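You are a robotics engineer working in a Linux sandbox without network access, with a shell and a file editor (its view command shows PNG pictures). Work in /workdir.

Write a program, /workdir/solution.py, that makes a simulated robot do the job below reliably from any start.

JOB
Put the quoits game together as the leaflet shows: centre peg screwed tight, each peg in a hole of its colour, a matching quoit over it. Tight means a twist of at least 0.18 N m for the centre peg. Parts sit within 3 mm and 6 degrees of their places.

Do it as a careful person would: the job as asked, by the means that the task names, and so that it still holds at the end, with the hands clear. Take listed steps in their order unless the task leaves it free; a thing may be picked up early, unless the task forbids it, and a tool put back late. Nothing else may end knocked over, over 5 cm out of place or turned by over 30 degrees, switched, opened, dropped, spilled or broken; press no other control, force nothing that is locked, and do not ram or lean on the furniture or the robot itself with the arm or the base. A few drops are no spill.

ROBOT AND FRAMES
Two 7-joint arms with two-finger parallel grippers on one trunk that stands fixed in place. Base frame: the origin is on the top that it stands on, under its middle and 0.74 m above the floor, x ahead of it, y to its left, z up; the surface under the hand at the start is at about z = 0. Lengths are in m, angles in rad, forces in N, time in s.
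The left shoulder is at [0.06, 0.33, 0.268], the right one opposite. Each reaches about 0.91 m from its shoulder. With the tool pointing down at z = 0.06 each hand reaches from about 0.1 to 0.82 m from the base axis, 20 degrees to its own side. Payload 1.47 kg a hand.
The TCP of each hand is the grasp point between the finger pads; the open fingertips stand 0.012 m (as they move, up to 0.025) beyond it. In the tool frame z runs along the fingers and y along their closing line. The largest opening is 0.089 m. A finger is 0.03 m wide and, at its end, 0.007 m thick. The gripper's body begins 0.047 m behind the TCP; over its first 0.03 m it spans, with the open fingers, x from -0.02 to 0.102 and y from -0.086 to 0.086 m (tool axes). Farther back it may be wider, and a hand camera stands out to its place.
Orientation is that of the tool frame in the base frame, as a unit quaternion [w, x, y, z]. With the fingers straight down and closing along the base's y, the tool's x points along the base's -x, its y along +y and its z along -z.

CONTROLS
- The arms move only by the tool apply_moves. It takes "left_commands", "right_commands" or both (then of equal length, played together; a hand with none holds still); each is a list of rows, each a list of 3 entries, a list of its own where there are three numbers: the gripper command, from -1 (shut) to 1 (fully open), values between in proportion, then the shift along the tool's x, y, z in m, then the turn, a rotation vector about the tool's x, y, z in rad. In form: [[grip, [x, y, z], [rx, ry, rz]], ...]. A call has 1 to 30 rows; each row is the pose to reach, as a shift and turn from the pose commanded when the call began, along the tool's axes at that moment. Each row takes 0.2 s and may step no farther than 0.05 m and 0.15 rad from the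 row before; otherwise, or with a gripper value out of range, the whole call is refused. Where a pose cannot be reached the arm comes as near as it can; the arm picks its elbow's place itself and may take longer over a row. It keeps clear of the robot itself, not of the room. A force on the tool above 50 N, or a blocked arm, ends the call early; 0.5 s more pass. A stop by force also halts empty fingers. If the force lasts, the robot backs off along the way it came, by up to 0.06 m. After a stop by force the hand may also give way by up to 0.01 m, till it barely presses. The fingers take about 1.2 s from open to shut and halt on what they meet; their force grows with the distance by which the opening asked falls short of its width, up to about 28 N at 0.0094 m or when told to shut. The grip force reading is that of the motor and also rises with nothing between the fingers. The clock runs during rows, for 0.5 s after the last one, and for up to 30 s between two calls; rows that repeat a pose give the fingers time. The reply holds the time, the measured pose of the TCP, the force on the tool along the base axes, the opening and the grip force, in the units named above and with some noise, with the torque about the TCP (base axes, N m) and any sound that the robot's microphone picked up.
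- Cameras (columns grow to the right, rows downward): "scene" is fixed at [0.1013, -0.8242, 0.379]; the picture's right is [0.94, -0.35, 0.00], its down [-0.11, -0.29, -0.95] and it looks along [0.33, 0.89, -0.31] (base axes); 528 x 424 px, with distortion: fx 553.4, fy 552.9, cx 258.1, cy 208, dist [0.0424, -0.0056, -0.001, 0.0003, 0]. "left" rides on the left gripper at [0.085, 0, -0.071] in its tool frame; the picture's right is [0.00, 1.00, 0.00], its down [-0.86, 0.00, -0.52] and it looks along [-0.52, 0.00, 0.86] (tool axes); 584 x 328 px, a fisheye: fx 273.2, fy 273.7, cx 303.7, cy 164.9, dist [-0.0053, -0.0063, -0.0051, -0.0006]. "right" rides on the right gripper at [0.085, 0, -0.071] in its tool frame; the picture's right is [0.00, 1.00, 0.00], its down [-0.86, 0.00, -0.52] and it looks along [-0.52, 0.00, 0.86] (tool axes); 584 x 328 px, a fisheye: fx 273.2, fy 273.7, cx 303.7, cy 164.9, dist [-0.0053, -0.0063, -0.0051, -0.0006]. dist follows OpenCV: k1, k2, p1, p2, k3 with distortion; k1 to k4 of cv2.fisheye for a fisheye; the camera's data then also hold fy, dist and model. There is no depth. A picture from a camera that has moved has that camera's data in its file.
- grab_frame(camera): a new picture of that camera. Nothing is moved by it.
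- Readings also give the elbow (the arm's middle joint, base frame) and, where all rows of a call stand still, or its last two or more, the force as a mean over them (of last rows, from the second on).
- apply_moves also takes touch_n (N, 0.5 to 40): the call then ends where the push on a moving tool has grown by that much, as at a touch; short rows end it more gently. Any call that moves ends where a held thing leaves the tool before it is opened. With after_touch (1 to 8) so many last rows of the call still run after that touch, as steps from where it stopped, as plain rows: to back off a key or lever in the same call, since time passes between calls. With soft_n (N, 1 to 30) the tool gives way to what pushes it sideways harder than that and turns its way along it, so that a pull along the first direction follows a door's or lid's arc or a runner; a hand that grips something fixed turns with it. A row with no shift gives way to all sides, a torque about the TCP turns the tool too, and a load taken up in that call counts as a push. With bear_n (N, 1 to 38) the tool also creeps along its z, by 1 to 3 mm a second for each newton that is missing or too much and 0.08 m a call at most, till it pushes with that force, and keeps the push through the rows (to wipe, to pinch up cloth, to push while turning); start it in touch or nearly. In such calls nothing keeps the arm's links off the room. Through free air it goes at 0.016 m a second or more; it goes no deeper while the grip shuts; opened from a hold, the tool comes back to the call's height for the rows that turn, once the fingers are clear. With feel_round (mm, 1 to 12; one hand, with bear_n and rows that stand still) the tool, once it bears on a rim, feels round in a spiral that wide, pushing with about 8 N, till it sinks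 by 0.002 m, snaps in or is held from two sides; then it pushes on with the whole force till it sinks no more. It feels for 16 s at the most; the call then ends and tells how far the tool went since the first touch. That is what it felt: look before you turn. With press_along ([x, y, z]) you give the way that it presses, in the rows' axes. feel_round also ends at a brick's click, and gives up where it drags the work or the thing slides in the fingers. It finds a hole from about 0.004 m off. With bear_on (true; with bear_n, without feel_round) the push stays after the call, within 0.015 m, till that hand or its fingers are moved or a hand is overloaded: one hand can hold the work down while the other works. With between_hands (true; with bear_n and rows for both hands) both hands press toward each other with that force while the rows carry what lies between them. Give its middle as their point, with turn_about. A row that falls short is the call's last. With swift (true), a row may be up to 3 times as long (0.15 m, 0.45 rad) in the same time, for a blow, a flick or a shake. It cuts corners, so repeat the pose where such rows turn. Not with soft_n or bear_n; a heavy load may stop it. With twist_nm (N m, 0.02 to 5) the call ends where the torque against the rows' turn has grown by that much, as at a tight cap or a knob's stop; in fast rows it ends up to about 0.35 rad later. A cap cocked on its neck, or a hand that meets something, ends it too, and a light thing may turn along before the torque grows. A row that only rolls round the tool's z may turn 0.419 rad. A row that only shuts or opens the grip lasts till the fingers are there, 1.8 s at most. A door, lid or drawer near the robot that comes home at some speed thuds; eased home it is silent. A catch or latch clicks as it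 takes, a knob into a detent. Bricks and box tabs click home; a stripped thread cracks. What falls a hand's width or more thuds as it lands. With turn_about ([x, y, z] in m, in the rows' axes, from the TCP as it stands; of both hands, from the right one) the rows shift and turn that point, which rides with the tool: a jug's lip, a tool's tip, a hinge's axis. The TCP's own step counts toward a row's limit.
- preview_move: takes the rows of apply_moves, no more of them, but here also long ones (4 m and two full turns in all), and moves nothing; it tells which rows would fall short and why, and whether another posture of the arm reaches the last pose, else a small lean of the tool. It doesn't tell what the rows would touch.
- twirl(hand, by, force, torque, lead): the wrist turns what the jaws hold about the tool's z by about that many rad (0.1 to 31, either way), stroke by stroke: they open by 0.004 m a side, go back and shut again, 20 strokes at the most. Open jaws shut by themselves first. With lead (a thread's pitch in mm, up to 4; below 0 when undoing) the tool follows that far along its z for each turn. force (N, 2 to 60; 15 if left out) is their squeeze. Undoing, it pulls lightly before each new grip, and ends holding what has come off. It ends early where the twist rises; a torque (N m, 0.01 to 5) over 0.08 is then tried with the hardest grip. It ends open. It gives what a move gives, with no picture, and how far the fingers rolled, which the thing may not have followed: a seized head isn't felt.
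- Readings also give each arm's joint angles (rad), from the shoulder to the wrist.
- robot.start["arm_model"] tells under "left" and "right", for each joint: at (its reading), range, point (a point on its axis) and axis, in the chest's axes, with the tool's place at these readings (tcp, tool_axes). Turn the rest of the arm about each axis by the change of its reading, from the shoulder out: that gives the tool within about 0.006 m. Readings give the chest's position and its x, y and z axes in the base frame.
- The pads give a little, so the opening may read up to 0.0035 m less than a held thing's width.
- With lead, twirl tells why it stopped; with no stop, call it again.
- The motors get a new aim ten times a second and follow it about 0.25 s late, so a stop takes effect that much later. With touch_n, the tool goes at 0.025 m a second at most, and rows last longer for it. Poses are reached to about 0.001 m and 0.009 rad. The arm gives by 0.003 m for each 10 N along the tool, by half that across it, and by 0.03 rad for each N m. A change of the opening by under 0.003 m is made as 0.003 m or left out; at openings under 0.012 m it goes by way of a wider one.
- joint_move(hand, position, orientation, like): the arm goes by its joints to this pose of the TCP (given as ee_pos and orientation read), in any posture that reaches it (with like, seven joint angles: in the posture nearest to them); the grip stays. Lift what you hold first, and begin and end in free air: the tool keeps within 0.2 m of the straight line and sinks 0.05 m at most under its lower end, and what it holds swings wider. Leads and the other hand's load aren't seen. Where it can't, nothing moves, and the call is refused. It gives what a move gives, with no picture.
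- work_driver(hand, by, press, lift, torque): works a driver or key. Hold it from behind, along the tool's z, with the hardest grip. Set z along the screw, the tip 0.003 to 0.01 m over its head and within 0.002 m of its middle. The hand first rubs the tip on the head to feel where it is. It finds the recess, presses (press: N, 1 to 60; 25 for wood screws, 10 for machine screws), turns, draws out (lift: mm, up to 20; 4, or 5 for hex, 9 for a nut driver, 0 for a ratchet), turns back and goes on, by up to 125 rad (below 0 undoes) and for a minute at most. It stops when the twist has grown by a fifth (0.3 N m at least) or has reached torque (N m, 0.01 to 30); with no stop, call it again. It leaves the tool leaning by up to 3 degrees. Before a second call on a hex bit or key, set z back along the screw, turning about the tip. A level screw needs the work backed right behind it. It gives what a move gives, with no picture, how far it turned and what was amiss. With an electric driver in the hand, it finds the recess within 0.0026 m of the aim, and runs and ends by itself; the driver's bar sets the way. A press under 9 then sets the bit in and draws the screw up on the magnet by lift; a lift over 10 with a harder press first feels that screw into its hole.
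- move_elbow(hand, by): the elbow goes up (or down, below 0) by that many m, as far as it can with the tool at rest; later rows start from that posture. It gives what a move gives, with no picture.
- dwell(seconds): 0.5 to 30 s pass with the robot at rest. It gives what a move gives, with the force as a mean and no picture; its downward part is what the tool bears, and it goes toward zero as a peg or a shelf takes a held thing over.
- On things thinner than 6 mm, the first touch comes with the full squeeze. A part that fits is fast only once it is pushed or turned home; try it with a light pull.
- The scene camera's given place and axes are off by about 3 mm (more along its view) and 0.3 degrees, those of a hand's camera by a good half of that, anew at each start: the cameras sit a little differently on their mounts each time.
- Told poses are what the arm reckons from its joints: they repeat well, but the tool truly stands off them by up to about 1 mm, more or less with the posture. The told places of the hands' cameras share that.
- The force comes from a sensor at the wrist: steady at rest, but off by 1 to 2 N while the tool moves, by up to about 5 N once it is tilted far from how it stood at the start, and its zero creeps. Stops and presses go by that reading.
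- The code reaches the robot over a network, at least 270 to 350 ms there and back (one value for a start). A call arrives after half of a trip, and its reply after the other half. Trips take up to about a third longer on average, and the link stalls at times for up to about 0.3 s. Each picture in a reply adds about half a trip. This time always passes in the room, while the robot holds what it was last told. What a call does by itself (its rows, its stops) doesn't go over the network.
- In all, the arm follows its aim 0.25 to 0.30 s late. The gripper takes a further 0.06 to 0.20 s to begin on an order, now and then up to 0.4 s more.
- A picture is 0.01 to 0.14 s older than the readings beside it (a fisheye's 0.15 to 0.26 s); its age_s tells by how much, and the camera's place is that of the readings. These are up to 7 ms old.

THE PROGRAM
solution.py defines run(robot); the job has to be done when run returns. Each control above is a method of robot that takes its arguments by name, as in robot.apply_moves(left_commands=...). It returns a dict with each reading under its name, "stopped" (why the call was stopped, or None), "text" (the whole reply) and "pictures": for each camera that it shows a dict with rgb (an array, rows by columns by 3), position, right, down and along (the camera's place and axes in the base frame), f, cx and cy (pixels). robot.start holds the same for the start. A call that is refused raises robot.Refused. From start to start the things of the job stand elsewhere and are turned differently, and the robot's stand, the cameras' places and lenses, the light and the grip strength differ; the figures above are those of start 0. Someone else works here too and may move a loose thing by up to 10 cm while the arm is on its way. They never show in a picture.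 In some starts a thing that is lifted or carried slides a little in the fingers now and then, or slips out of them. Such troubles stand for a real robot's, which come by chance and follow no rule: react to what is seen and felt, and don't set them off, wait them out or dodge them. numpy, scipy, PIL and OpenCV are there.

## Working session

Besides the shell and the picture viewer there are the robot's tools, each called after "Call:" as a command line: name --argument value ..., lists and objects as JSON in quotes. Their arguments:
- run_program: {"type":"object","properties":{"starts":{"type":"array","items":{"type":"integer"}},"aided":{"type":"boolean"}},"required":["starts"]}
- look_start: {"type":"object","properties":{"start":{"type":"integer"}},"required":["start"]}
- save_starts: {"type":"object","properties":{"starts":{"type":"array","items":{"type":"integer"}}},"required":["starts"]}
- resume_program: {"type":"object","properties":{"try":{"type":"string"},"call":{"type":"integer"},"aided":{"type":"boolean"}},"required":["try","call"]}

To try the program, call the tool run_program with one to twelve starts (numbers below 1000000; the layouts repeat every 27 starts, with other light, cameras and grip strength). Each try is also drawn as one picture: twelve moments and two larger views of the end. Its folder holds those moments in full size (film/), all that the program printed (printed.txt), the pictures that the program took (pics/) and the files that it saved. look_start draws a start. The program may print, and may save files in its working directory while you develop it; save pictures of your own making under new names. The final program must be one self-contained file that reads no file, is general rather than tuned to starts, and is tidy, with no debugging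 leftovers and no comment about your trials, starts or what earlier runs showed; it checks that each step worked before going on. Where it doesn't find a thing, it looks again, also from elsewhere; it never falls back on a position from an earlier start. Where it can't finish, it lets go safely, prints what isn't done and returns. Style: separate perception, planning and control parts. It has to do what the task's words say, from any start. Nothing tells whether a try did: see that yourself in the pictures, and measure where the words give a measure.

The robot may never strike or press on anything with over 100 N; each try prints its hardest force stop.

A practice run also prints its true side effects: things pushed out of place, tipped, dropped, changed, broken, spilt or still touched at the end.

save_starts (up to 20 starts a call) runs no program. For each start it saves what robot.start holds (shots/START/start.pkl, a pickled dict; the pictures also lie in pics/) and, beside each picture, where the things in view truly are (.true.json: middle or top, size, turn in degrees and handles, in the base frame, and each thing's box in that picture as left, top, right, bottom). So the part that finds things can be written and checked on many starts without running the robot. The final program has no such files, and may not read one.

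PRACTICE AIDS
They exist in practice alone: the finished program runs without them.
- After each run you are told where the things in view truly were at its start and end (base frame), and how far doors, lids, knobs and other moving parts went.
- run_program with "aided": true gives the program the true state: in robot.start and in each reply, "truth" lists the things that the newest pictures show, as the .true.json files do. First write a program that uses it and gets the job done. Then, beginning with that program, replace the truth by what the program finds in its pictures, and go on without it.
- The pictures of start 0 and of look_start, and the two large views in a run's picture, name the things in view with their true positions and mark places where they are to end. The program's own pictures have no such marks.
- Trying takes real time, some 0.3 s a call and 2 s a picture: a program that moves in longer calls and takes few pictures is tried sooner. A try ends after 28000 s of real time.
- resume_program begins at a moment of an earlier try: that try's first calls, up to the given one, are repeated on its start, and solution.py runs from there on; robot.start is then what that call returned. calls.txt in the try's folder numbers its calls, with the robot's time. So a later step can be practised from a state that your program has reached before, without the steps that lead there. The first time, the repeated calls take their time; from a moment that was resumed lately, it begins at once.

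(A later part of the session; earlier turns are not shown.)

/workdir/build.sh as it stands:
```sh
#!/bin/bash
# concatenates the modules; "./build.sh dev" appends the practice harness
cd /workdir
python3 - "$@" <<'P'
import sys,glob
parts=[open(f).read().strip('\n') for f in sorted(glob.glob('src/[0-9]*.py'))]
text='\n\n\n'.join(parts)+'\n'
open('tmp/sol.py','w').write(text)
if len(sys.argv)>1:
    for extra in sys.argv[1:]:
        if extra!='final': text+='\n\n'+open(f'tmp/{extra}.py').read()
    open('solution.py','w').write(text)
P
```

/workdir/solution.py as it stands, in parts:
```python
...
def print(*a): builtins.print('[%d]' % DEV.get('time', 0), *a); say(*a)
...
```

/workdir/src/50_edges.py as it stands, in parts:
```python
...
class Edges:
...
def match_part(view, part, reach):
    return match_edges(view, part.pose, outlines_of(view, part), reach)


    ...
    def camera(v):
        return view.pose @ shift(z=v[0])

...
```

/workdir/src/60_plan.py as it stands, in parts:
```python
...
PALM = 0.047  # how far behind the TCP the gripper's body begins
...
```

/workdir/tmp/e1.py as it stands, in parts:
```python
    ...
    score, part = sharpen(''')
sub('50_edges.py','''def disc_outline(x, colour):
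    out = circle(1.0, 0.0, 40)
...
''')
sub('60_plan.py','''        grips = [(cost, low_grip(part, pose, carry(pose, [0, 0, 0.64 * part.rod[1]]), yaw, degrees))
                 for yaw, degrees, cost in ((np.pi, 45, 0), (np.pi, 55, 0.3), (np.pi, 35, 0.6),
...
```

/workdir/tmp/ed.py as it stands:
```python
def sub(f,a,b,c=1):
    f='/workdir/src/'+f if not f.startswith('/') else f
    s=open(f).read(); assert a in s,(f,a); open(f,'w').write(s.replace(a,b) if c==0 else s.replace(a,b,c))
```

Call:
run_program --starts '[149,151,152,153,154,155,156,157,158,159,160,161]' --aided true

```text
start 149: the program ran to its end; ended at 778 s after 366 calls; force stops 0; side effects: none; picture: runs/036_start149/film.png
truly, at the start (base frame, m): lower bar middle [0.381, 0.281, 0.016], turned 29.0 degrees; upper bar middle [0.1, 0.461, 0.01], turned 163.0 degrees; blue peg middle [0.304, 0.585, 0.055], turned -90.0 degrees; blue quoit middle [0.426, 0.078, 0.007], turned -2.0 degrees; red peg middle [0.304, 0.535, 0.055], turned -90.0 degrees; red quoit middle [0.119, -0.102, 0.007], turned 103.0 degrees; red peg middle [0.304, 0.485, 0.055], turned -90.0 degrees; red quoit middle [0.173, 0.1, 0.007], turned -105.0 degrees; blue peg middle [0.304, 0.435, 0.055], turned -90.0 degrees; blue quoit middle [0.387, -0.205, 0.007], turned 136.0 degrees; centre peg middle [0.27, 0.675, 0.014], turned 0.0 degrees; peg holder middle [0.304, 0.51, 0.011], turned -90.0 degrees; leaflet middle [0.649, 0.342, 0.133], turned -94.0 degrees
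truly, at the end (base frame, m): lower bar middle [0.374, 0.027, 0.016], turned 32.0 degrees; upper bar middle [0.374, 0.027, 0.01], turned -58.0 degrees; blue peg middle [0.317, 0.118, 0.053], turned -178.0 degrees; blue quoit middle [0.433, -0.064, 0.027], turned -75.0 degrees; red peg middle [0.467, 0.083, 0.053], turned -162.0 degrees; red quoit middle [0.467, 0.085, 0.027], turned 179.0 degrees; red peg middle [0.282, -0.03, 0.053], turned 168.0 degrees; red quoit middle [0.281, -0.03, 0.027], turned -146.0 degrees; blue peg middle [0.433, -0.064, 0.053], turned -164.0 degrees; blue quoit middle [0.317, 0.118, 0.027], turned 116.0 degrees; centre peg middle [0.374, 0.027, 0.079], turned -48.0 degrees
[771] JUDGE 2.0 1.0 0.0 0.0 twist [0.28]
[778] The quoits game is put together.

start 151: the program ran to its end; ended at 782 s after 363 calls; force stops 0; side effects: none; picture: runs/036_start151/film.png
truly, at the start (base frame, m): lower bar middle [0.193, 0.368, 0.016], turned 144.0 degrees; upper bar middle [0.374, 0.166, 0.01], turned 61.0 degrees; blue peg middle [0.025, 0.167, 0.055], turned 35.0 degrees; blue quoit middle [0.496, 0.404, 0.007], turned -43.0 degrees; red peg middle [0.066, 0.196, 0.055], turned 35.0 degrees; red quoit middle [0.599, 0.559, 0.007], turned -3.0 degrees; red peg middle [0.107, 0.225, 0.055], turned 35.0 degrees; red quoit middle [0.288, 0.536, 0.007], turned 29.0 degrees; blue peg middle [0.147, 0.254, 0.055], turned 35.0 degrees; blue quoit middle [0.473, 0.633, 0.007], turned -40.0 degrees; centre peg middle [0.233, 0.016, 0.014], turned -87.0 degrees; leaflet middle [0.086, 0.645, 0.133], turned 46.0 degrees
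truly, at the end (base frame, m): lower bar middle [0.359, 0.126, 0.016], turned -12.0 degrees; upper bar middle [0.359, 0.126, 0.01], turned 79.0 degrees; blue peg middle [0.339, 0.021, 0.053], turned 32.0 degrees; blue quoit middle [0.38, 0.232, 0.027], turned 54.0 degrees; red peg middle [0.253, 0.149, 0.053], turned -105.0 degrees; red quoit middle [0.465, 0.104, 0.027], turned -47.0 degrees; red peg middle [0.465, 0.104, 0.053], turned 45.0 degrees; red quoit middle [0.253, 0.147, 0.027], turned -41.0 degrees; blue peg middle [0.38, 0.232, 0.053], turned 1.0 degrees; blue quoit middle [0.339, 0.02, 0.027], turned -130.0 degrees; centre peg middle [0.359, 0.126, 0.079], turned -46.0 degrees
[774] JUDGE 0.0 2.0 0.0 1.0 twist [0.31]
[781] The quoits game is put together.

start 152: the program ran to its end; ended at 715 s after 333 calls; force stops 0; side effects: none; picture: runs/036_start152/film.png
truly, at the start (base frame, m): lower bar middle [0.394, 0.237, 0.016], turned 42.0 degrees; upper bar middle [0.34, 0.435, 0.01], turned 80.0 degrees; blue peg middle [0.669, 0.502, 0.055], turned -130.0 degrees; blue quoit middle [0.204, 0.216, 0.007], turned -153.0 degrees; red peg middle [0.637, 0.464, 0.055], turned -130.0 degrees; red quoit middle [0.253, 0.068, 0.007], turned 97.0 degrees; red peg middle [0.605, 0.426, 0.055], turned -130.0 degrees; red quoit middle [0.471, 0.097, 0.007], turned 73.0 degrees; blue peg middle [0.572, 0.388, 0.055], turned -130.0 degrees; blue quoit middle [0.152, -0.02, 0.007], turned 39.0 degrees; centre peg middle [0.621, 0.265, 0.014], turned 43.0 degrees; leaflet middle [0.627, -0.008, 0.133], turned -131.0 degrees; peg holder middle [0.621, 0.445, 0.011], turned -130.0 degrees
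truly, at the end (base frame, m): lower bar middle [0.507, 0.632, 0.016], turned -100.0 degrees; upper bar middle [0.506, 0.632, 0.01], turned -10.0 degrees; blue peg middle [0.612, 0.613, 0.053], turned -116.0 degrees; blue quoit middle [0.613, 0.612, 0.027], turned 140.0 degrees; red peg middle [0.526, 0.739, 0.053], turned -101.0 degrees; red quoit middle [0.487, 0.526, 0.027], turned 67.0 degrees; red peg middle [0.487, 0.527, 0.053], turned -116.0 degrees; red quoit middle [0.525, 0.737, 0.027], turned 170.0 degrees; blue peg middle [0.4, 0.652, 0.053], turned -100.0 degrees; blue quoit middle [0.399, 0.654, 0.027], turned 159.0 degrees; centre peg middle [0.507, 0.632, 0.079], turned 75.0 degrees
[710] JUDGE 2.2 1.0 1.4 2.2 twist [0.33]
[714] The quoits game is put together.

start 153: the program ran to its end; ended at 702 s after 332 calls; force stops 0; side effects: none; picture: runs/036_start153/film.png
truly, at the start (base frame, m): lower bar middle [0.397, 0.231, 0.016], turned 42.0 degrees; upper bar middle [0.38, 0.479, 0.01], turned 61.0 degrees; blue peg middle [0.69, 0.413, 0.055], turned -156.0 degrees; blue quoit middle [0.258, 0.251, 0.007], turned 152.0 degrees; red peg middle [0.645, 0.393, 0.055], turned -156.0 degrees; red quoit middle [0.173, 0.136, 0.007], turned 33.0 degrees; red peg middle [0.599, 0.373, 0.055], turned -156.0 degrees; red quoit middle [0.408, 0.074, 0.007], turned 123.0 degrees; blue peg middle [0.553, 0.353, 0.055], turned -156.0 degrees; blue quoit middle [0.194, -0.071, 0.007], turned 33.0 degrees; centre peg middle [0.622, 0.584, 0.014], turned -144.0 degrees; leaflet middle [0.581, -0.051, 0.133], turned -135.0 degrees; peg holder middle [0.622, 0.383, 0.011], turned -156.0 degrees
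truly, at the end (base frame, m): lower bar middle [0.507, 0.227, 0.016], turned 17.0 degrees; upper bar middle [0.507, 0.227, 0.01], turned 107.0 degrees; blue peg middle [0.54, 0.124, 0.053], turned 170.0 degrees; blue quoit middle [0.475, 0.329, 0.027], turned 140.0 degrees; red peg middle [0.404, 0.195, 0.053], turned 169.0 degrees; red quoit middle [0.404, 0.195, 0.027], turned 168.0 degrees; red peg middle [0.611, 0.259, 0.053], turned -159.0 degrees; red quoit middle [0.61, 0.26, 0.027], turned -68.0 degrees; blue peg middle [0.475, 0.33, 0.053], turned -159.0 degrees; blue quoit middle [0.539, 0.124, 0.027], turned -57.0 degrees; centre peg middle [0.507, 0.227, 0.079], turned 40.0 degrees; leaflet middle [0.581, -0.051, 0.133], turned -135.0 degrees
[696] JUDGE 1.4 0.0 1.0 1.0 twist [0.28]
[702] The quoits game is put together.

start 154: the program ran to its end; ended at 693 s after 323 calls; force stops 0; side effects: none; picture: runs/036_start154/film.png
truly, at the start (base frame, m): lower bar middle [0.367, -0.294, 0.016], turned 2.0 degrees; upper bar middle [0.092, -0.165, 0.01], turned 13.0 degrees; blue peg middle [0.251, 0.074, 0.055], turned -119.0 degrees; blue quoit middle [0.115, -0.455, 0.007], turned 7.0 degrees; red peg middle [0.227, 0.031, 0.055], turned -119.0 degrees; red quoit middle [0.059, -0.583, 0.007], turned -165.0 degrees; red peg middle [0.203, -0.013, 0.055], turned -119.0 degrees; red quoit middle [0.381, -0.474, 0.007], turned 29.0 degrees; blue peg middle [0.178, -0.057, 0.055], turned -119.0 degrees; blue quoit middle [0.474, -0.707, 0.007], turned -116.0 degrees; centre peg middle [0.408, -0.178, 0.014], turned 76.0 degrees; leaflet middle [0.629, -0.27, 0.133], turned -90.0 degrees; peg holder middle [0.215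, 0.009, 0.011], turned -119.0 degrees
truly, at the end (base frame, m): lower bar middle [0.281, -0.705, 0.016], turned -137.0 degrees; upper bar middle [0.281, -0.705, 0.01], turned -46.0 degrees; blue peg middle [0.356, -0.784, 0.053], turned 120.0 degrees; blue quoit middle [0.355, -0.783, 0.027], turned -82.0 degrees; red peg middle [0.361, -0.632, 0.053], turned 145.0 degrees; red quoit middle [0.361, -0.631, 0.027], turned -110.0 degrees; red peg middle [0.202, -0.778, 0.053], turned 104.0 degrees; red quoit middle [0.202, -0.778, 0.027], turned -16.0 degrees; blue peg middle [0.206, -0.626, 0.053], turned 113.0 degrees; blue quoit middle [0.207, -0.625, 0.027], turned -127.0 degrees; centre peg middle [0.281, -0.705, 0.079], turned -40.0 degrees
[689] JUDGE 0.0 1.0 1.4 1.4 twist [0.28]
[693] The quoits game is put together.

start 155: the program ran to its end; ended at 731 s after 341 calls; force stops 0; side effects: none; picture: runs/036_start155/film.png
truly, at the start (base frame, m): lower bar middle [0.434, 0.219, 0.016], turned -123.0 degrees; upper bar middle [0.561, 0.565, 0.01], turned -86.0 degrees; blue peg middle [0.727, 0.439, 0.055], turned -129.0 degrees; blue quoit middle [0.249, -0.051, 0.007], turned -40.0 degrees; red peg middle [0.696, 0.4, 0.055], turned -129.0 degrees; red quoit middle [0.11, 0.102, 0.007], turned 72.0 degrees; red peg middle [0.664, 0.361, 0.055], turned -129.0 degrees; red quoit middle [0.294, 0.256, 0.007], turned 142.0 degrees; blue peg middle [0.633, 0.322, 0.055], turned -129.0 degrees; blue quoit middle [0.144, -0.168, 0.007], turned -113.0 degrees; centre peg middle [0.302, 0.436, 0.014], turned 180.0 degrees; leaflet middle [0.555, -0.024, 0.133], turned -139.0 degrees; peg holder middle [0.68, 0.38, 0.011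], turned -129.0 degrees
truly, at the end (base frame, m): lower bar middle [0.456, 0.246, 0.016], turned -135.0 degrees; upper bar middle [0.456, 0.247, 0.01], turned 136.0 degrees; blue peg middle [0.379, 0.322, 0.053], turned -135.0 degrees; blue quoit middle [0.378, 0.322, 0.027], turned 170.0 degrees; red peg middle [0.38, 0.17, 0.053], turned -164.0 degrees; red quoit middle [0.381, 0.17, 0.027], turned 0.0 degrees; red peg middle [0.532, 0.323, 0.053], turned -133.0 degrees; red quoit middle [0.532, 0.323, 0.027], turned 149.0 degrees; blue peg middle [0.534, 0.172, 0.053], turned -149.0 degrees; blue quoit middle [0.535, 0.171, 0.027], turned -49.0 degrees; centre peg middle [0.456, 0.246, 0.079], turned -36.0 degrees; leaflet middle [0.555, -0.024, 0.133], turned -139.0 degrees
[724] JUDGE 0.0 1.0 1.4 1.0 twist [0.32]
[730] The quoits game is put together.

start 156: the program ran to its end; ended at 816 s after 381 calls; force stops 0; side effects: none; picture: runs/036_start156/film.png
truly, at the start (base frame, m): lower bar middle [0.3, 0.02, 0.016], turned -92.0 degrees; upper bar middle [0.189, 0.266, 0.01], turned 97.0 degrees; blue peg middle [0.372, 0.402, 0.055], turned -100.0 degrees; blue quoit middle [0.413, -0.134, 0.007], turned 6.0 degrees; red peg middle [0.363, 0.353, 0.055], turned -100.0 degrees; red quoit middle [0.345, -0.402, 0.007], turned -68.0 degrees; red peg middle [0.354, 0.304, 0.055], turned -100.0 degrees; red quoit middle [0.431, 0.051, 0.007], turned -90.0 degrees; blue peg middle [0.345, 0.255, 0.055], turned -100.0 degrees; blue quoit middle [0.193, -0.192, 0.007], turned -138.0 degrees; centre peg middle [0.456, 0.217, 0.014], turned -116.0 degrees; leaflet middle [0.624, 0.081, 0.133], turned -90.0 degrees; peg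 holder middle [0.358, 0.328, 0.011], turned -100.0 degrees
truly, at the end (base frame, m): lower bar middle [0.307, 0.009, 0.016], turned -88.0 degrees; upper bar middle [0.307, 0.009, 0.01], turned -178.0 degrees; blue peg middle [0.199, 0.005, 0.053], turned 169.0 degrees; blue quoit middle [0.199, 0.005, 0.027], turned 24.0 degrees; red peg middle [0.311, -0.099, 0.053], turned -178.0 degrees; red quoit middle [0.305, 0.117, 0.027], turned -101.0 degrees; red peg middle [0.304, 0.117, 0.053], turned -151.0 degrees; red quoit middle [0.311, -0.1, 0.027], turned -94.0 degrees; blue peg middle [0.415, 0.014, 0.053], turned -118.0 degrees; blue quoit middle [0.415, 0.013, 0.027], turned 132.0 degrees; centre peg middle [0.307, 0.009, 0.079], turned -98.0 degrees
[87] Trouble: the right arm was stopped in row 5 (right hand): the held thing left the tool; the commanded pose is now the measured one
[87] Trouble: the upper bar slipped out of the fingers
[809] JUDGE 1.0 1.0 0.0 1.0 twist [0.31]
[815] The quoits game is put together.

start 157: the program ran to its end; ended at 803 s after 375 calls; force stops 0; side effects: none; picture: runs/036_start157/film.png
truly, at the start (base frame, m): lower bar middle [0.337, 0.323, 0.016], turned -18.0 degrees; upper bar middle [0.145, 0.53, 0.01], turned -35.0 degrees; blue peg middle [0.394, 0.586, 0.055], turned -114.0 degrees; blue quoit middle [0.187, 0.187, 0.007], turned -69.0 degrees; red peg middle [0.374, 0.54, 0.055], turned -114.0 degrees; red quoit middle [0.225, -0.109, 0.007], turned 141.0 degrees; red peg middle [0.354, 0.494, 0.055], turned -114.0 degrees; red quoit middle [0.401, 0.081, 0.007], turned -1.0 degrees; blue peg middle [0.334, 0.449, 0.055], turned -114.0 degrees; blue quoit middle [0.282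, -0.244, 0.007], turned -110.0 degrees; centre peg middle [0.339, 0.191, 0.014], turned -158.0 degrees; leaflet middle [0.625, 0.167, 0.133], turned -86.0 degrees; peg holder middle [0.364, 0.517, 0.011], turned -114.0 degrees
truly, at the end (base frame, m): lower bar middle [0.2, 0.698, 0.016], turned 17.0 degrees; upper bar middle [0.2, 0.698, 0.01], turned -74.0 degrees; blue peg middle [0.169, 0.802, 0.053], turned -76.0 degrees; blue quoit middle [0.231, 0.593, 0.027], turned -82.0 degrees; red peg middle [0.304, 0.73, 0.053], turned -91.0 degrees; red quoit middle [0.096, 0.667, 0.027], turned 90.0 degrees; red peg middle [0.097, 0.668, 0.053], turned -60.0 degrees; red quoit middle [0.303, 0.728, 0.027], turned 90.0 degrees; blue peg middle [0.231, 0.594, 0.053], turned -76.0 degrees; blue quoit middle [0.17, 0.801, 0.027], turned -108.0 degrees; centre peg middle [0.2, 0.698, 0.079], turned -175.0 degrees
[799] JUDGE 2.2 1.4 1.4 1.0 twist [0.25, 0.28]
[802] The quoits game is put together.

start 158: the program ran to its end; ended at 732 s after 352 calls; force stops 0; side effects: none; picture: runs/036_start158/film.png
truly, at the start (base frame, m): lower bar middle [0.091, 0.195, 0.016], turned 166.0 degrees; upper bar middle [0.181, 0.527, 0.01], turned 96.0 degrees; blue peg middle [0.336, 0.592, 0.055], turned -100.0 degrees; blue quoit middle [0.351, 0.018, 0.007], turned 62.0 degrees; red peg middle [0.327, 0.543, 0.055], turned -100.0 degrees; red quoit middle [0.143, -0.131, 0.007], turned 55.0 degrees; red peg middle [0.318, 0.494, 0.055], turned -100.0 degrees; red quoit middle [0.154, 0.02, 0.007], turned 153.0 degrees; blue peg middle [0.309, 0.445, 0.055], turned -100.0 degrees; blue quoit middle [0.273, -0.187, 0.007], turned -11.0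 degrees; centre peg middle [0.487, 0.265, 0.014], turned 67.0 degrees; peg holder middle [0.322, 0.518, 0.011], turned -100.0 degrees; leaflet middle [0.648, 0.127, 0.133], turned -90.0 degrees
truly, at the end (base frame, m): lower bar middle [0.54, 0.53, 0.016], turned -49.0 degrees; upper bar middle [0.54, 0.53, 0.01], turned 42.0 degrees; blue peg middle [0.46, 0.457, 0.053], turned -137.0 degrees; blue quoit middle [0.459, 0.456, 0.027], turned -165.0 degrees; red peg middle [0.469, 0.611, 0.053], turned -109.0 degrees; red quoit middle [0.468, 0.612, 0.027], turned 171.0 degrees; red peg middle [0.612, 0.449, 0.053], turned -123.0 degrees; red quoit middle [0.613, 0.448, 0.027], turned 44.0 degrees; blue peg middle [0.621, 0.603, 0.053], turned -108.0 degrees; blue quoit middle [0.619, 0.603, 0.027], turned 92.0 degrees; centre peg middle [0.54, 0.53, 0.079], turned -70.0 degrees
[727] JUDGE 1.4 1.4 2.0 1.4 twist [0.27]
[732] The quoits game is put together.

start 159: the program ran to its end; ended at 795 s after 390 calls; force stops 0; side effects: none; picture: runs/036_start159/film.png
truly, at the start (base frame, m): lower bar middle [0.349, 0.042, 0.016], turned 18.0 degrees; upper bar middle [0.472, 0.505, 0.01], turned -142.0 degrees; blue peg middle [0.525, 0.426, 0.055], turned -127.0 degrees; blue quoit middle [0.186, 0.302, 0.007], turned 132.0 degrees; red peg middle [0.495, 0.386, 0.055], turned -127.0 degrees; red quoit middle [0.162, 0.117, 0.007], turned 33.0 degrees; red peg middle [0.465, 0.346, 0.055], turned -127.0 degrees; red quoit middle [0.0, 0.18, 0.007], turned 174.0 degrees; blue peg middle [0.435, 0.306, 0.055], turned -127.0 degrees; blue quoit middle [0.15, -0.167, 0.007], turned -23.0 degrees; centre peg middle [0.547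, 0.145, 0.014], turned -162.0 degrees; leaflet middle [0.572, -0.059, 0.133], turned -135.0 degrees; peg holder middle [0.48, 0.366, 0.011], turned -127.0 degrees
truly, at the end (base frame, m): lower bar middle [0.277, -0.004, 0.016], turned -3.0 degrees; upper bar middle [0.277, -0.004, 0.01], turned 88.0 degrees; blue peg middle [0.273, -0.112, 0.053], turned 150.0 degrees; blue quoit middle [0.282, 0.106, 0.027], turned 155.0 degrees; red peg middle [0.384, -0.009, 0.053], turned -179.0 degrees; red quoit middle [0.385, -0.008, 0.027], turned 19.0 degrees; red peg middle [0.169, 0.001, 0.053], turned 149.0 degrees; red quoit middle [0.169, 0.003, 0.027], turned -82.0 degrees; blue peg middle [0.281, 0.104, 0.053], turned -166.0 degrees; blue quoit middle [0.273, -0.112, 0.027], turned -167.0 degrees; centre peg middle [0.277, -0.004, 0.079], turned 94.0 degrees
[792] JUDGE 1.4 2.0 0.0 2.2 twist [0.22, 0.32]
[795] The quoits game is put together.

start 160: the program ran to its end; ended at 927 s after 421 calls; force stops 0; side effects: none; picture: runs/036_start160/film.png
truly, at the start (base frame, m): lower bar middle [0.177, 0.088, 0.016], turned -73.0 degrees; upper bar middle [0.419, 0.442, 0.01], turned -107.0 degrees; blue peg middle [0.3, 0.427, 0.055], turned -88.0 degrees; blue quoit middle [0.09, -0.172, 0.007], turned 111.0 degrees; red peg middle [0.302, 0.377, 0.055], turned -88.0 degrees; red quoit middle [0.283, -0.175, 0.007], turned -136.0 degrees; red peg middle [0.304, 0.327, 0.055], turned -88.0 degrees; red quoit middle [0.367, 0.018, 0.007], turned 170.0 degrees; blue peg middle [0.306, 0.277, 0.055], turned -88.0 degrees; blue quoit middle [0.501, -0.253, 0.007], turned 62.0 degrees; centre peg middle [0.394, 0.123, 0.014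], turned 159.0 degrees; peg holder middle [0.303, 0.352, 0.011], turned -88.0 degrees; leaflet middle [0.629, 0.049, 0.133], turned -94.0 degrees
truly, at the end (base frame, m): lower bar middle [0.332, -0.011, 0.016], turned -64.0 degrees; upper bar middle [0.331, -0.011, 0.01], turned -154.0 degrees; blue peg middle [0.428, 0.037, 0.053], turned -152.0 degrees; blue quoit middle [0.428, 0.037, 0.027], turned 167.0 degrees; red peg middle [0.379, -0.108, 0.053], turned 175.0 degrees; red quoit middle [0.285, 0.087, 0.027], turned -121.0 degrees; red peg middle [0.284, 0.086, 0.053], turned -153.0 degrees; red quoit middle [0.379, -0.108, 0.027], turned 49.0 degrees; blue peg middle [0.234, -0.059, 0.053], turned 83.0 degrees; blue quoit middle [0.234, -0.059, 0.027], turned 147.0 degrees; centre peg middle [0.332, -0.011, 0.079], turned -15.0 degrees
[397] Trouble: the right arm was stopped (right hand): the held thing left the tool; the commanded pose is now the measured one
[397] Trouble: the blue peg slipped out of the fingers
[921] JUDGE 1.4 0.0 0.0 0.0 twist [0.31]
[927] The quoits game is put together.

start 161: the program ran to its end; ended at 831 s after 374 calls; force stops 0; side effects: none; picture: runs/036_start161/film.png
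truly, at the start (base frame, m): lower bar middle [0.292, 0.174, 0.016], turned -154.0 degrees; upper bar middle [0.083, 0.522, 0.01], turned 28.0 degrees; blue peg middle [0.26, 0.636, 0.055], turned -87.0 degrees; blue quoit middle [0.022, 0.157, 0.007], turned -70.0 degrees; red peg middle [0.263, 0.586, 0.055], turned -87.0 degrees; red quoit middle [0.164, -0.045, 0.007], turned 31.0 degrees; red peg middle [0.266, 0.536, 0.055], turned -87.0 degrees; red quoit middle [0.438, -0.064, 0.007], turned -78.0 degrees; blue peg middle [0.268, 0.486, 0.055], turned -87.0 degrees; blue quoit middle [0.254, -0.221, 0.007], turned -97.0 degrees; centre peg middle [0.364, 0.383, 0.014], turned -117.0 degrees; leaflet middle [0.583, 0.226, 0.133], turned -85.0 degrees; peg holder middle [0.264, 0.561, 0.011], turned -87.0 degrees
truly, at the end (base frame, m): lower bar middle [0.31, 0.092, 0.016], turned 178.0 degrees; upper bar middle [0.31, 0.092, 0.01], turned -91.0 degrees; blue peg middle [0.308, -0.016, 0.053], turned 167.0 degrees; blue quoit middle [0.312, 0.2, 0.027], turned -108.0 degrees; red peg middle [0.418, 0.088, 0.053], turned -179.0 degrees; red quoit middle [0.417, 0.088, 0.027], turned -47.0 degrees; red peg middle [0.202, 0.096, 0.053], turned 165.0 degrees; red quoit middle [0.203, 0.096, 0.027], turned -59.0 degrees; blue peg middle [0.312, 0.2, 0.053], turned -149.0 degrees; blue quoit middle [0.307, -0.017, 0.027], turned -42.0 degrees; centre peg middle [0.31, 0.092, 0.079], turned -10.0 degrees
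[573] Trouble: the right arm was stopped in row 5 (right hand): the held thing left the tool; the commanded pose is now the measured one
[573] Trouble: the red quoit slipped out of the fingers
[822] JUDGE 1.0 1.0 1.4 0.0 twist [0.27]
[831] The quoits game is put together.
```

```bash
cd /workdir; ./build.sh final; wc -l solution.py; grep -nE "truth|open\(|pickle|DEV|debug|TODO|trial|\brun [0-9]|start [0-9]|imwrite|\.save|time\." solution.py; echo ---; grep -n "print(" solution.py; echo ---; awk 'length>140' solution.py | wc -l; python3 - <<'E'
import ast,re,collections
src=open('/workdir/solution.py').read(); t=ast.parse(src)
names=collections.Counter(re.findall(r'[A-Za-z_]\w*',src))
defs=[n.name for n in ast.walk(t) if isinstance(n,(ast.FunctionDef,ast.ClassDef))]
defs+=[x.id for n in t.body if isinstance(n,ast.Assign) for tg in n.targets for x in ast.walk(tg) if isinstance(x,ast.Name)]
defs+=[a.asname or a.name for n in t.body if isinstance(n,(ast.Import,ast.ImportFrom)) for a in n.names]
print('unused:',[d for d in defs if names[d]<2])
import builtins,symtable
top=symtable.symtable(src,'s','exec'); G={s.get_name() for s in top.get_symbols() if s.is_assigned() or s.is_imported() or s.is_namespace()}
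def walk(tb):
    for s in tb.get_symbols():
        if s.is_global() and s.is_referenced() and s.get_name() not in G and not hasattr(builtins,s.get_name()): print('undefined',tb.get_name(),s.get_name())
    for c in tb.get_children(): walk(c)
walk(top)
E
grep -n "#" solution.py | grep -v "^[0-9]*:# [-=]" | cut -c1-200
```

```text
2665 solution.py
1016:    values, trial = np.zeros(4), copy.copy(view)
1018:        edges = match_part(trial, part.at(pose(values)), reach)
1022:        trial.pose = camera(values)
---
1779:def footprint():
1803:    needed = part.balls() if part.kind == "bar" else footprint()
1846:    room = plan_gap(sites, footprint(), fixed)
1858:            gap = plan_gap(sites, footprint(), part.placed_balls())
1885:    taken = np.vstack([fixed_shadow(planner), moved_balls(site, footprint())] + [p.placed_balls() for p in planner.others(part)])
2630:                print(f"Trouble: {trouble}")
2640:                print(f"Trouble: {trouble}")
2658:        print(f"Nothing is done: {trouble}")
2664:        print(f"Trouble: {trouble}")
2665:    print("Not done: " + "; ".join(job.undone()) if job.undone() else "The quoits game is put together.")
---
0
unused: ['run', 'PALM']
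34:# MODELS
111:EYE = np.array([0.085, 0.0, -0.071])  # the hand camera, in the tool frame
112:GAZE = np.array([-0.36, 0.0, 0.93])  # a way in which it sees past the fingertips
114:# Capsules round the right arm's links (the left arm is its mirror image), with all joints
115:# at zero and seen from the shoulder: number of joints before the link, two ends, radius.
280:# A bar's, a quoit's and the holder's frame lies in the middle of its underside, x along
281:# its length. A peg's frame lies in its lower end, z toward its head.
286:NOTCH_PLAY = 0.03  # how far the crossed bars can turn against each other
290:QUOIT_GIVE = 0.0043  # the share by which a quoit flattens for each newton of grip
322:    kind: str  # "bar", "quoit", "peg", "centre peg" or "holder"
482:# PERCEPTION
506:    glaring = overexposed * ramp(log[..., 0] - log[..., 2], 0.05, 0.11) * ramp(-blue, -0.13, -0.07)  # wood that has lost its red
643:    floor: float = 0.0  # the score when the colours are wrong
644:    unseen: float = 0.0  # the score when the patch is hidden
886:        outline.points[np.sum(outline.out * (eye - outline.points), axis=1) > 0, 2] = 0  # the foot of the sides in view
1065:    if part.kind == "bar":  # the rims of both discs are proof enough, also where most of the bar is hidden
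1123:    if abs(risen) < 0.007:  # the height in the fingers is known better than the picture tells it
1304:# PLANNING
1312:PALM = 0.047  # how far behind the TCP the gripper's body begins
1314:STROKE = 4.4  # how far the wrist turns the centre peg at a time
1357:    if part.kind == "bar":  # beside the middle, which has to stay free for the other bar
1361:    elif part.kind == "quoit":  # by its wall, tilted so that the hand passes beside the peg
1364:    elif part.lying:  # best from the head's side, so that it can be stood up
1425:PARK_SHAPES = ((-0.45, 0, 1.25, 0, 2.1, 0), (0.2, 0, 0.75, 0, 1.5, 0), (-0.3, 0, 1.8, 0, 1.6, 0))  # joints 2 to 7
1426:LEVERS = np.array([0.8, 0.8, 0.5, 0.6, 0.3, 0.35, 0.2])  # how far the arm may move for each radian of a joint
1427:AT_REST = 0.6  # an arm whose joints are this close to a rest, in all, may stay as it is
1567:    posture: np.ndarray  # above the contact pose by `lift`
1568:    trail: np.ndarray  # the postures from there on, of which the other arm has to keep clear
1588:        self.attempt, self.failures = None, []  # the contact pose tried last, and those that went wrong
1924:# CONTROL
2060:# Height of a part's own frame while it still stands on what it has to go into, and once it is in.
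2063:TWIST_WANTED, TWIST_ENOUGH = 0.27, 0.22  # readings; both leave a margin for their noise
2073:        self.grip = self.first_grip = None  # the held part's pose in the tool frame: now, and when it was taken
2075:    # -- Getting there
2129:    # -- Looking
2154:            self.body.command("dwell", seconds=2.0)  # what has fallen has to come to rest
2209:    # -- Taking and letting go
2310:    # -- Fitting
2314:        seat = replace(seat, local=shift(-0.0004 * np.sign(seat.local[0, 3])) @ seat.local)  # safe from the bar's end
2396:        hand, idle, twists = self.hand, [], []  # the wrist's twist with open fingers, and the highest one of each tightening
2428:                with_palm = bool(twists)  # where the fingers alone slip, the palm on the peg's top helps them
2480:        self.shifted, self.hindered = [], []  # parts that were moved to a free spot, and that could not be
2492:        if self.body.heard_thud:  # something has fallen, and may have taken other parts with it
```

```bash
cd /workdir/tmp; python3 - <<'E'
from ed import sub
sub('60_plan.py','PALM = 0.047  # how far behind the TCP the gripper\'s body begins\n','')
sub('50_edges.py','values, trial = np.zeros(4), copy.copy(view)','values, moved = np.zeros(4), copy.copy(view)')
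sub('50_edges.py','match_part(trial, ','match_part(moved, ')
sub('50_edges.py','trial.pose = camera(values)','moved.pose = camera(values)')
E
cd ..; ./build.sh final; grep -c "PALM\|trial" solution.py; python3 -c "import solution; print(solution.run)"; rm -rf __pycache__; md5sum solution.py; cp solution.py tmp/final_v1.py
```

```text
0
<function run at 0x7feab2ef3380>
3ca85e737bf669d6d226ad4433424db2  solution.py
```

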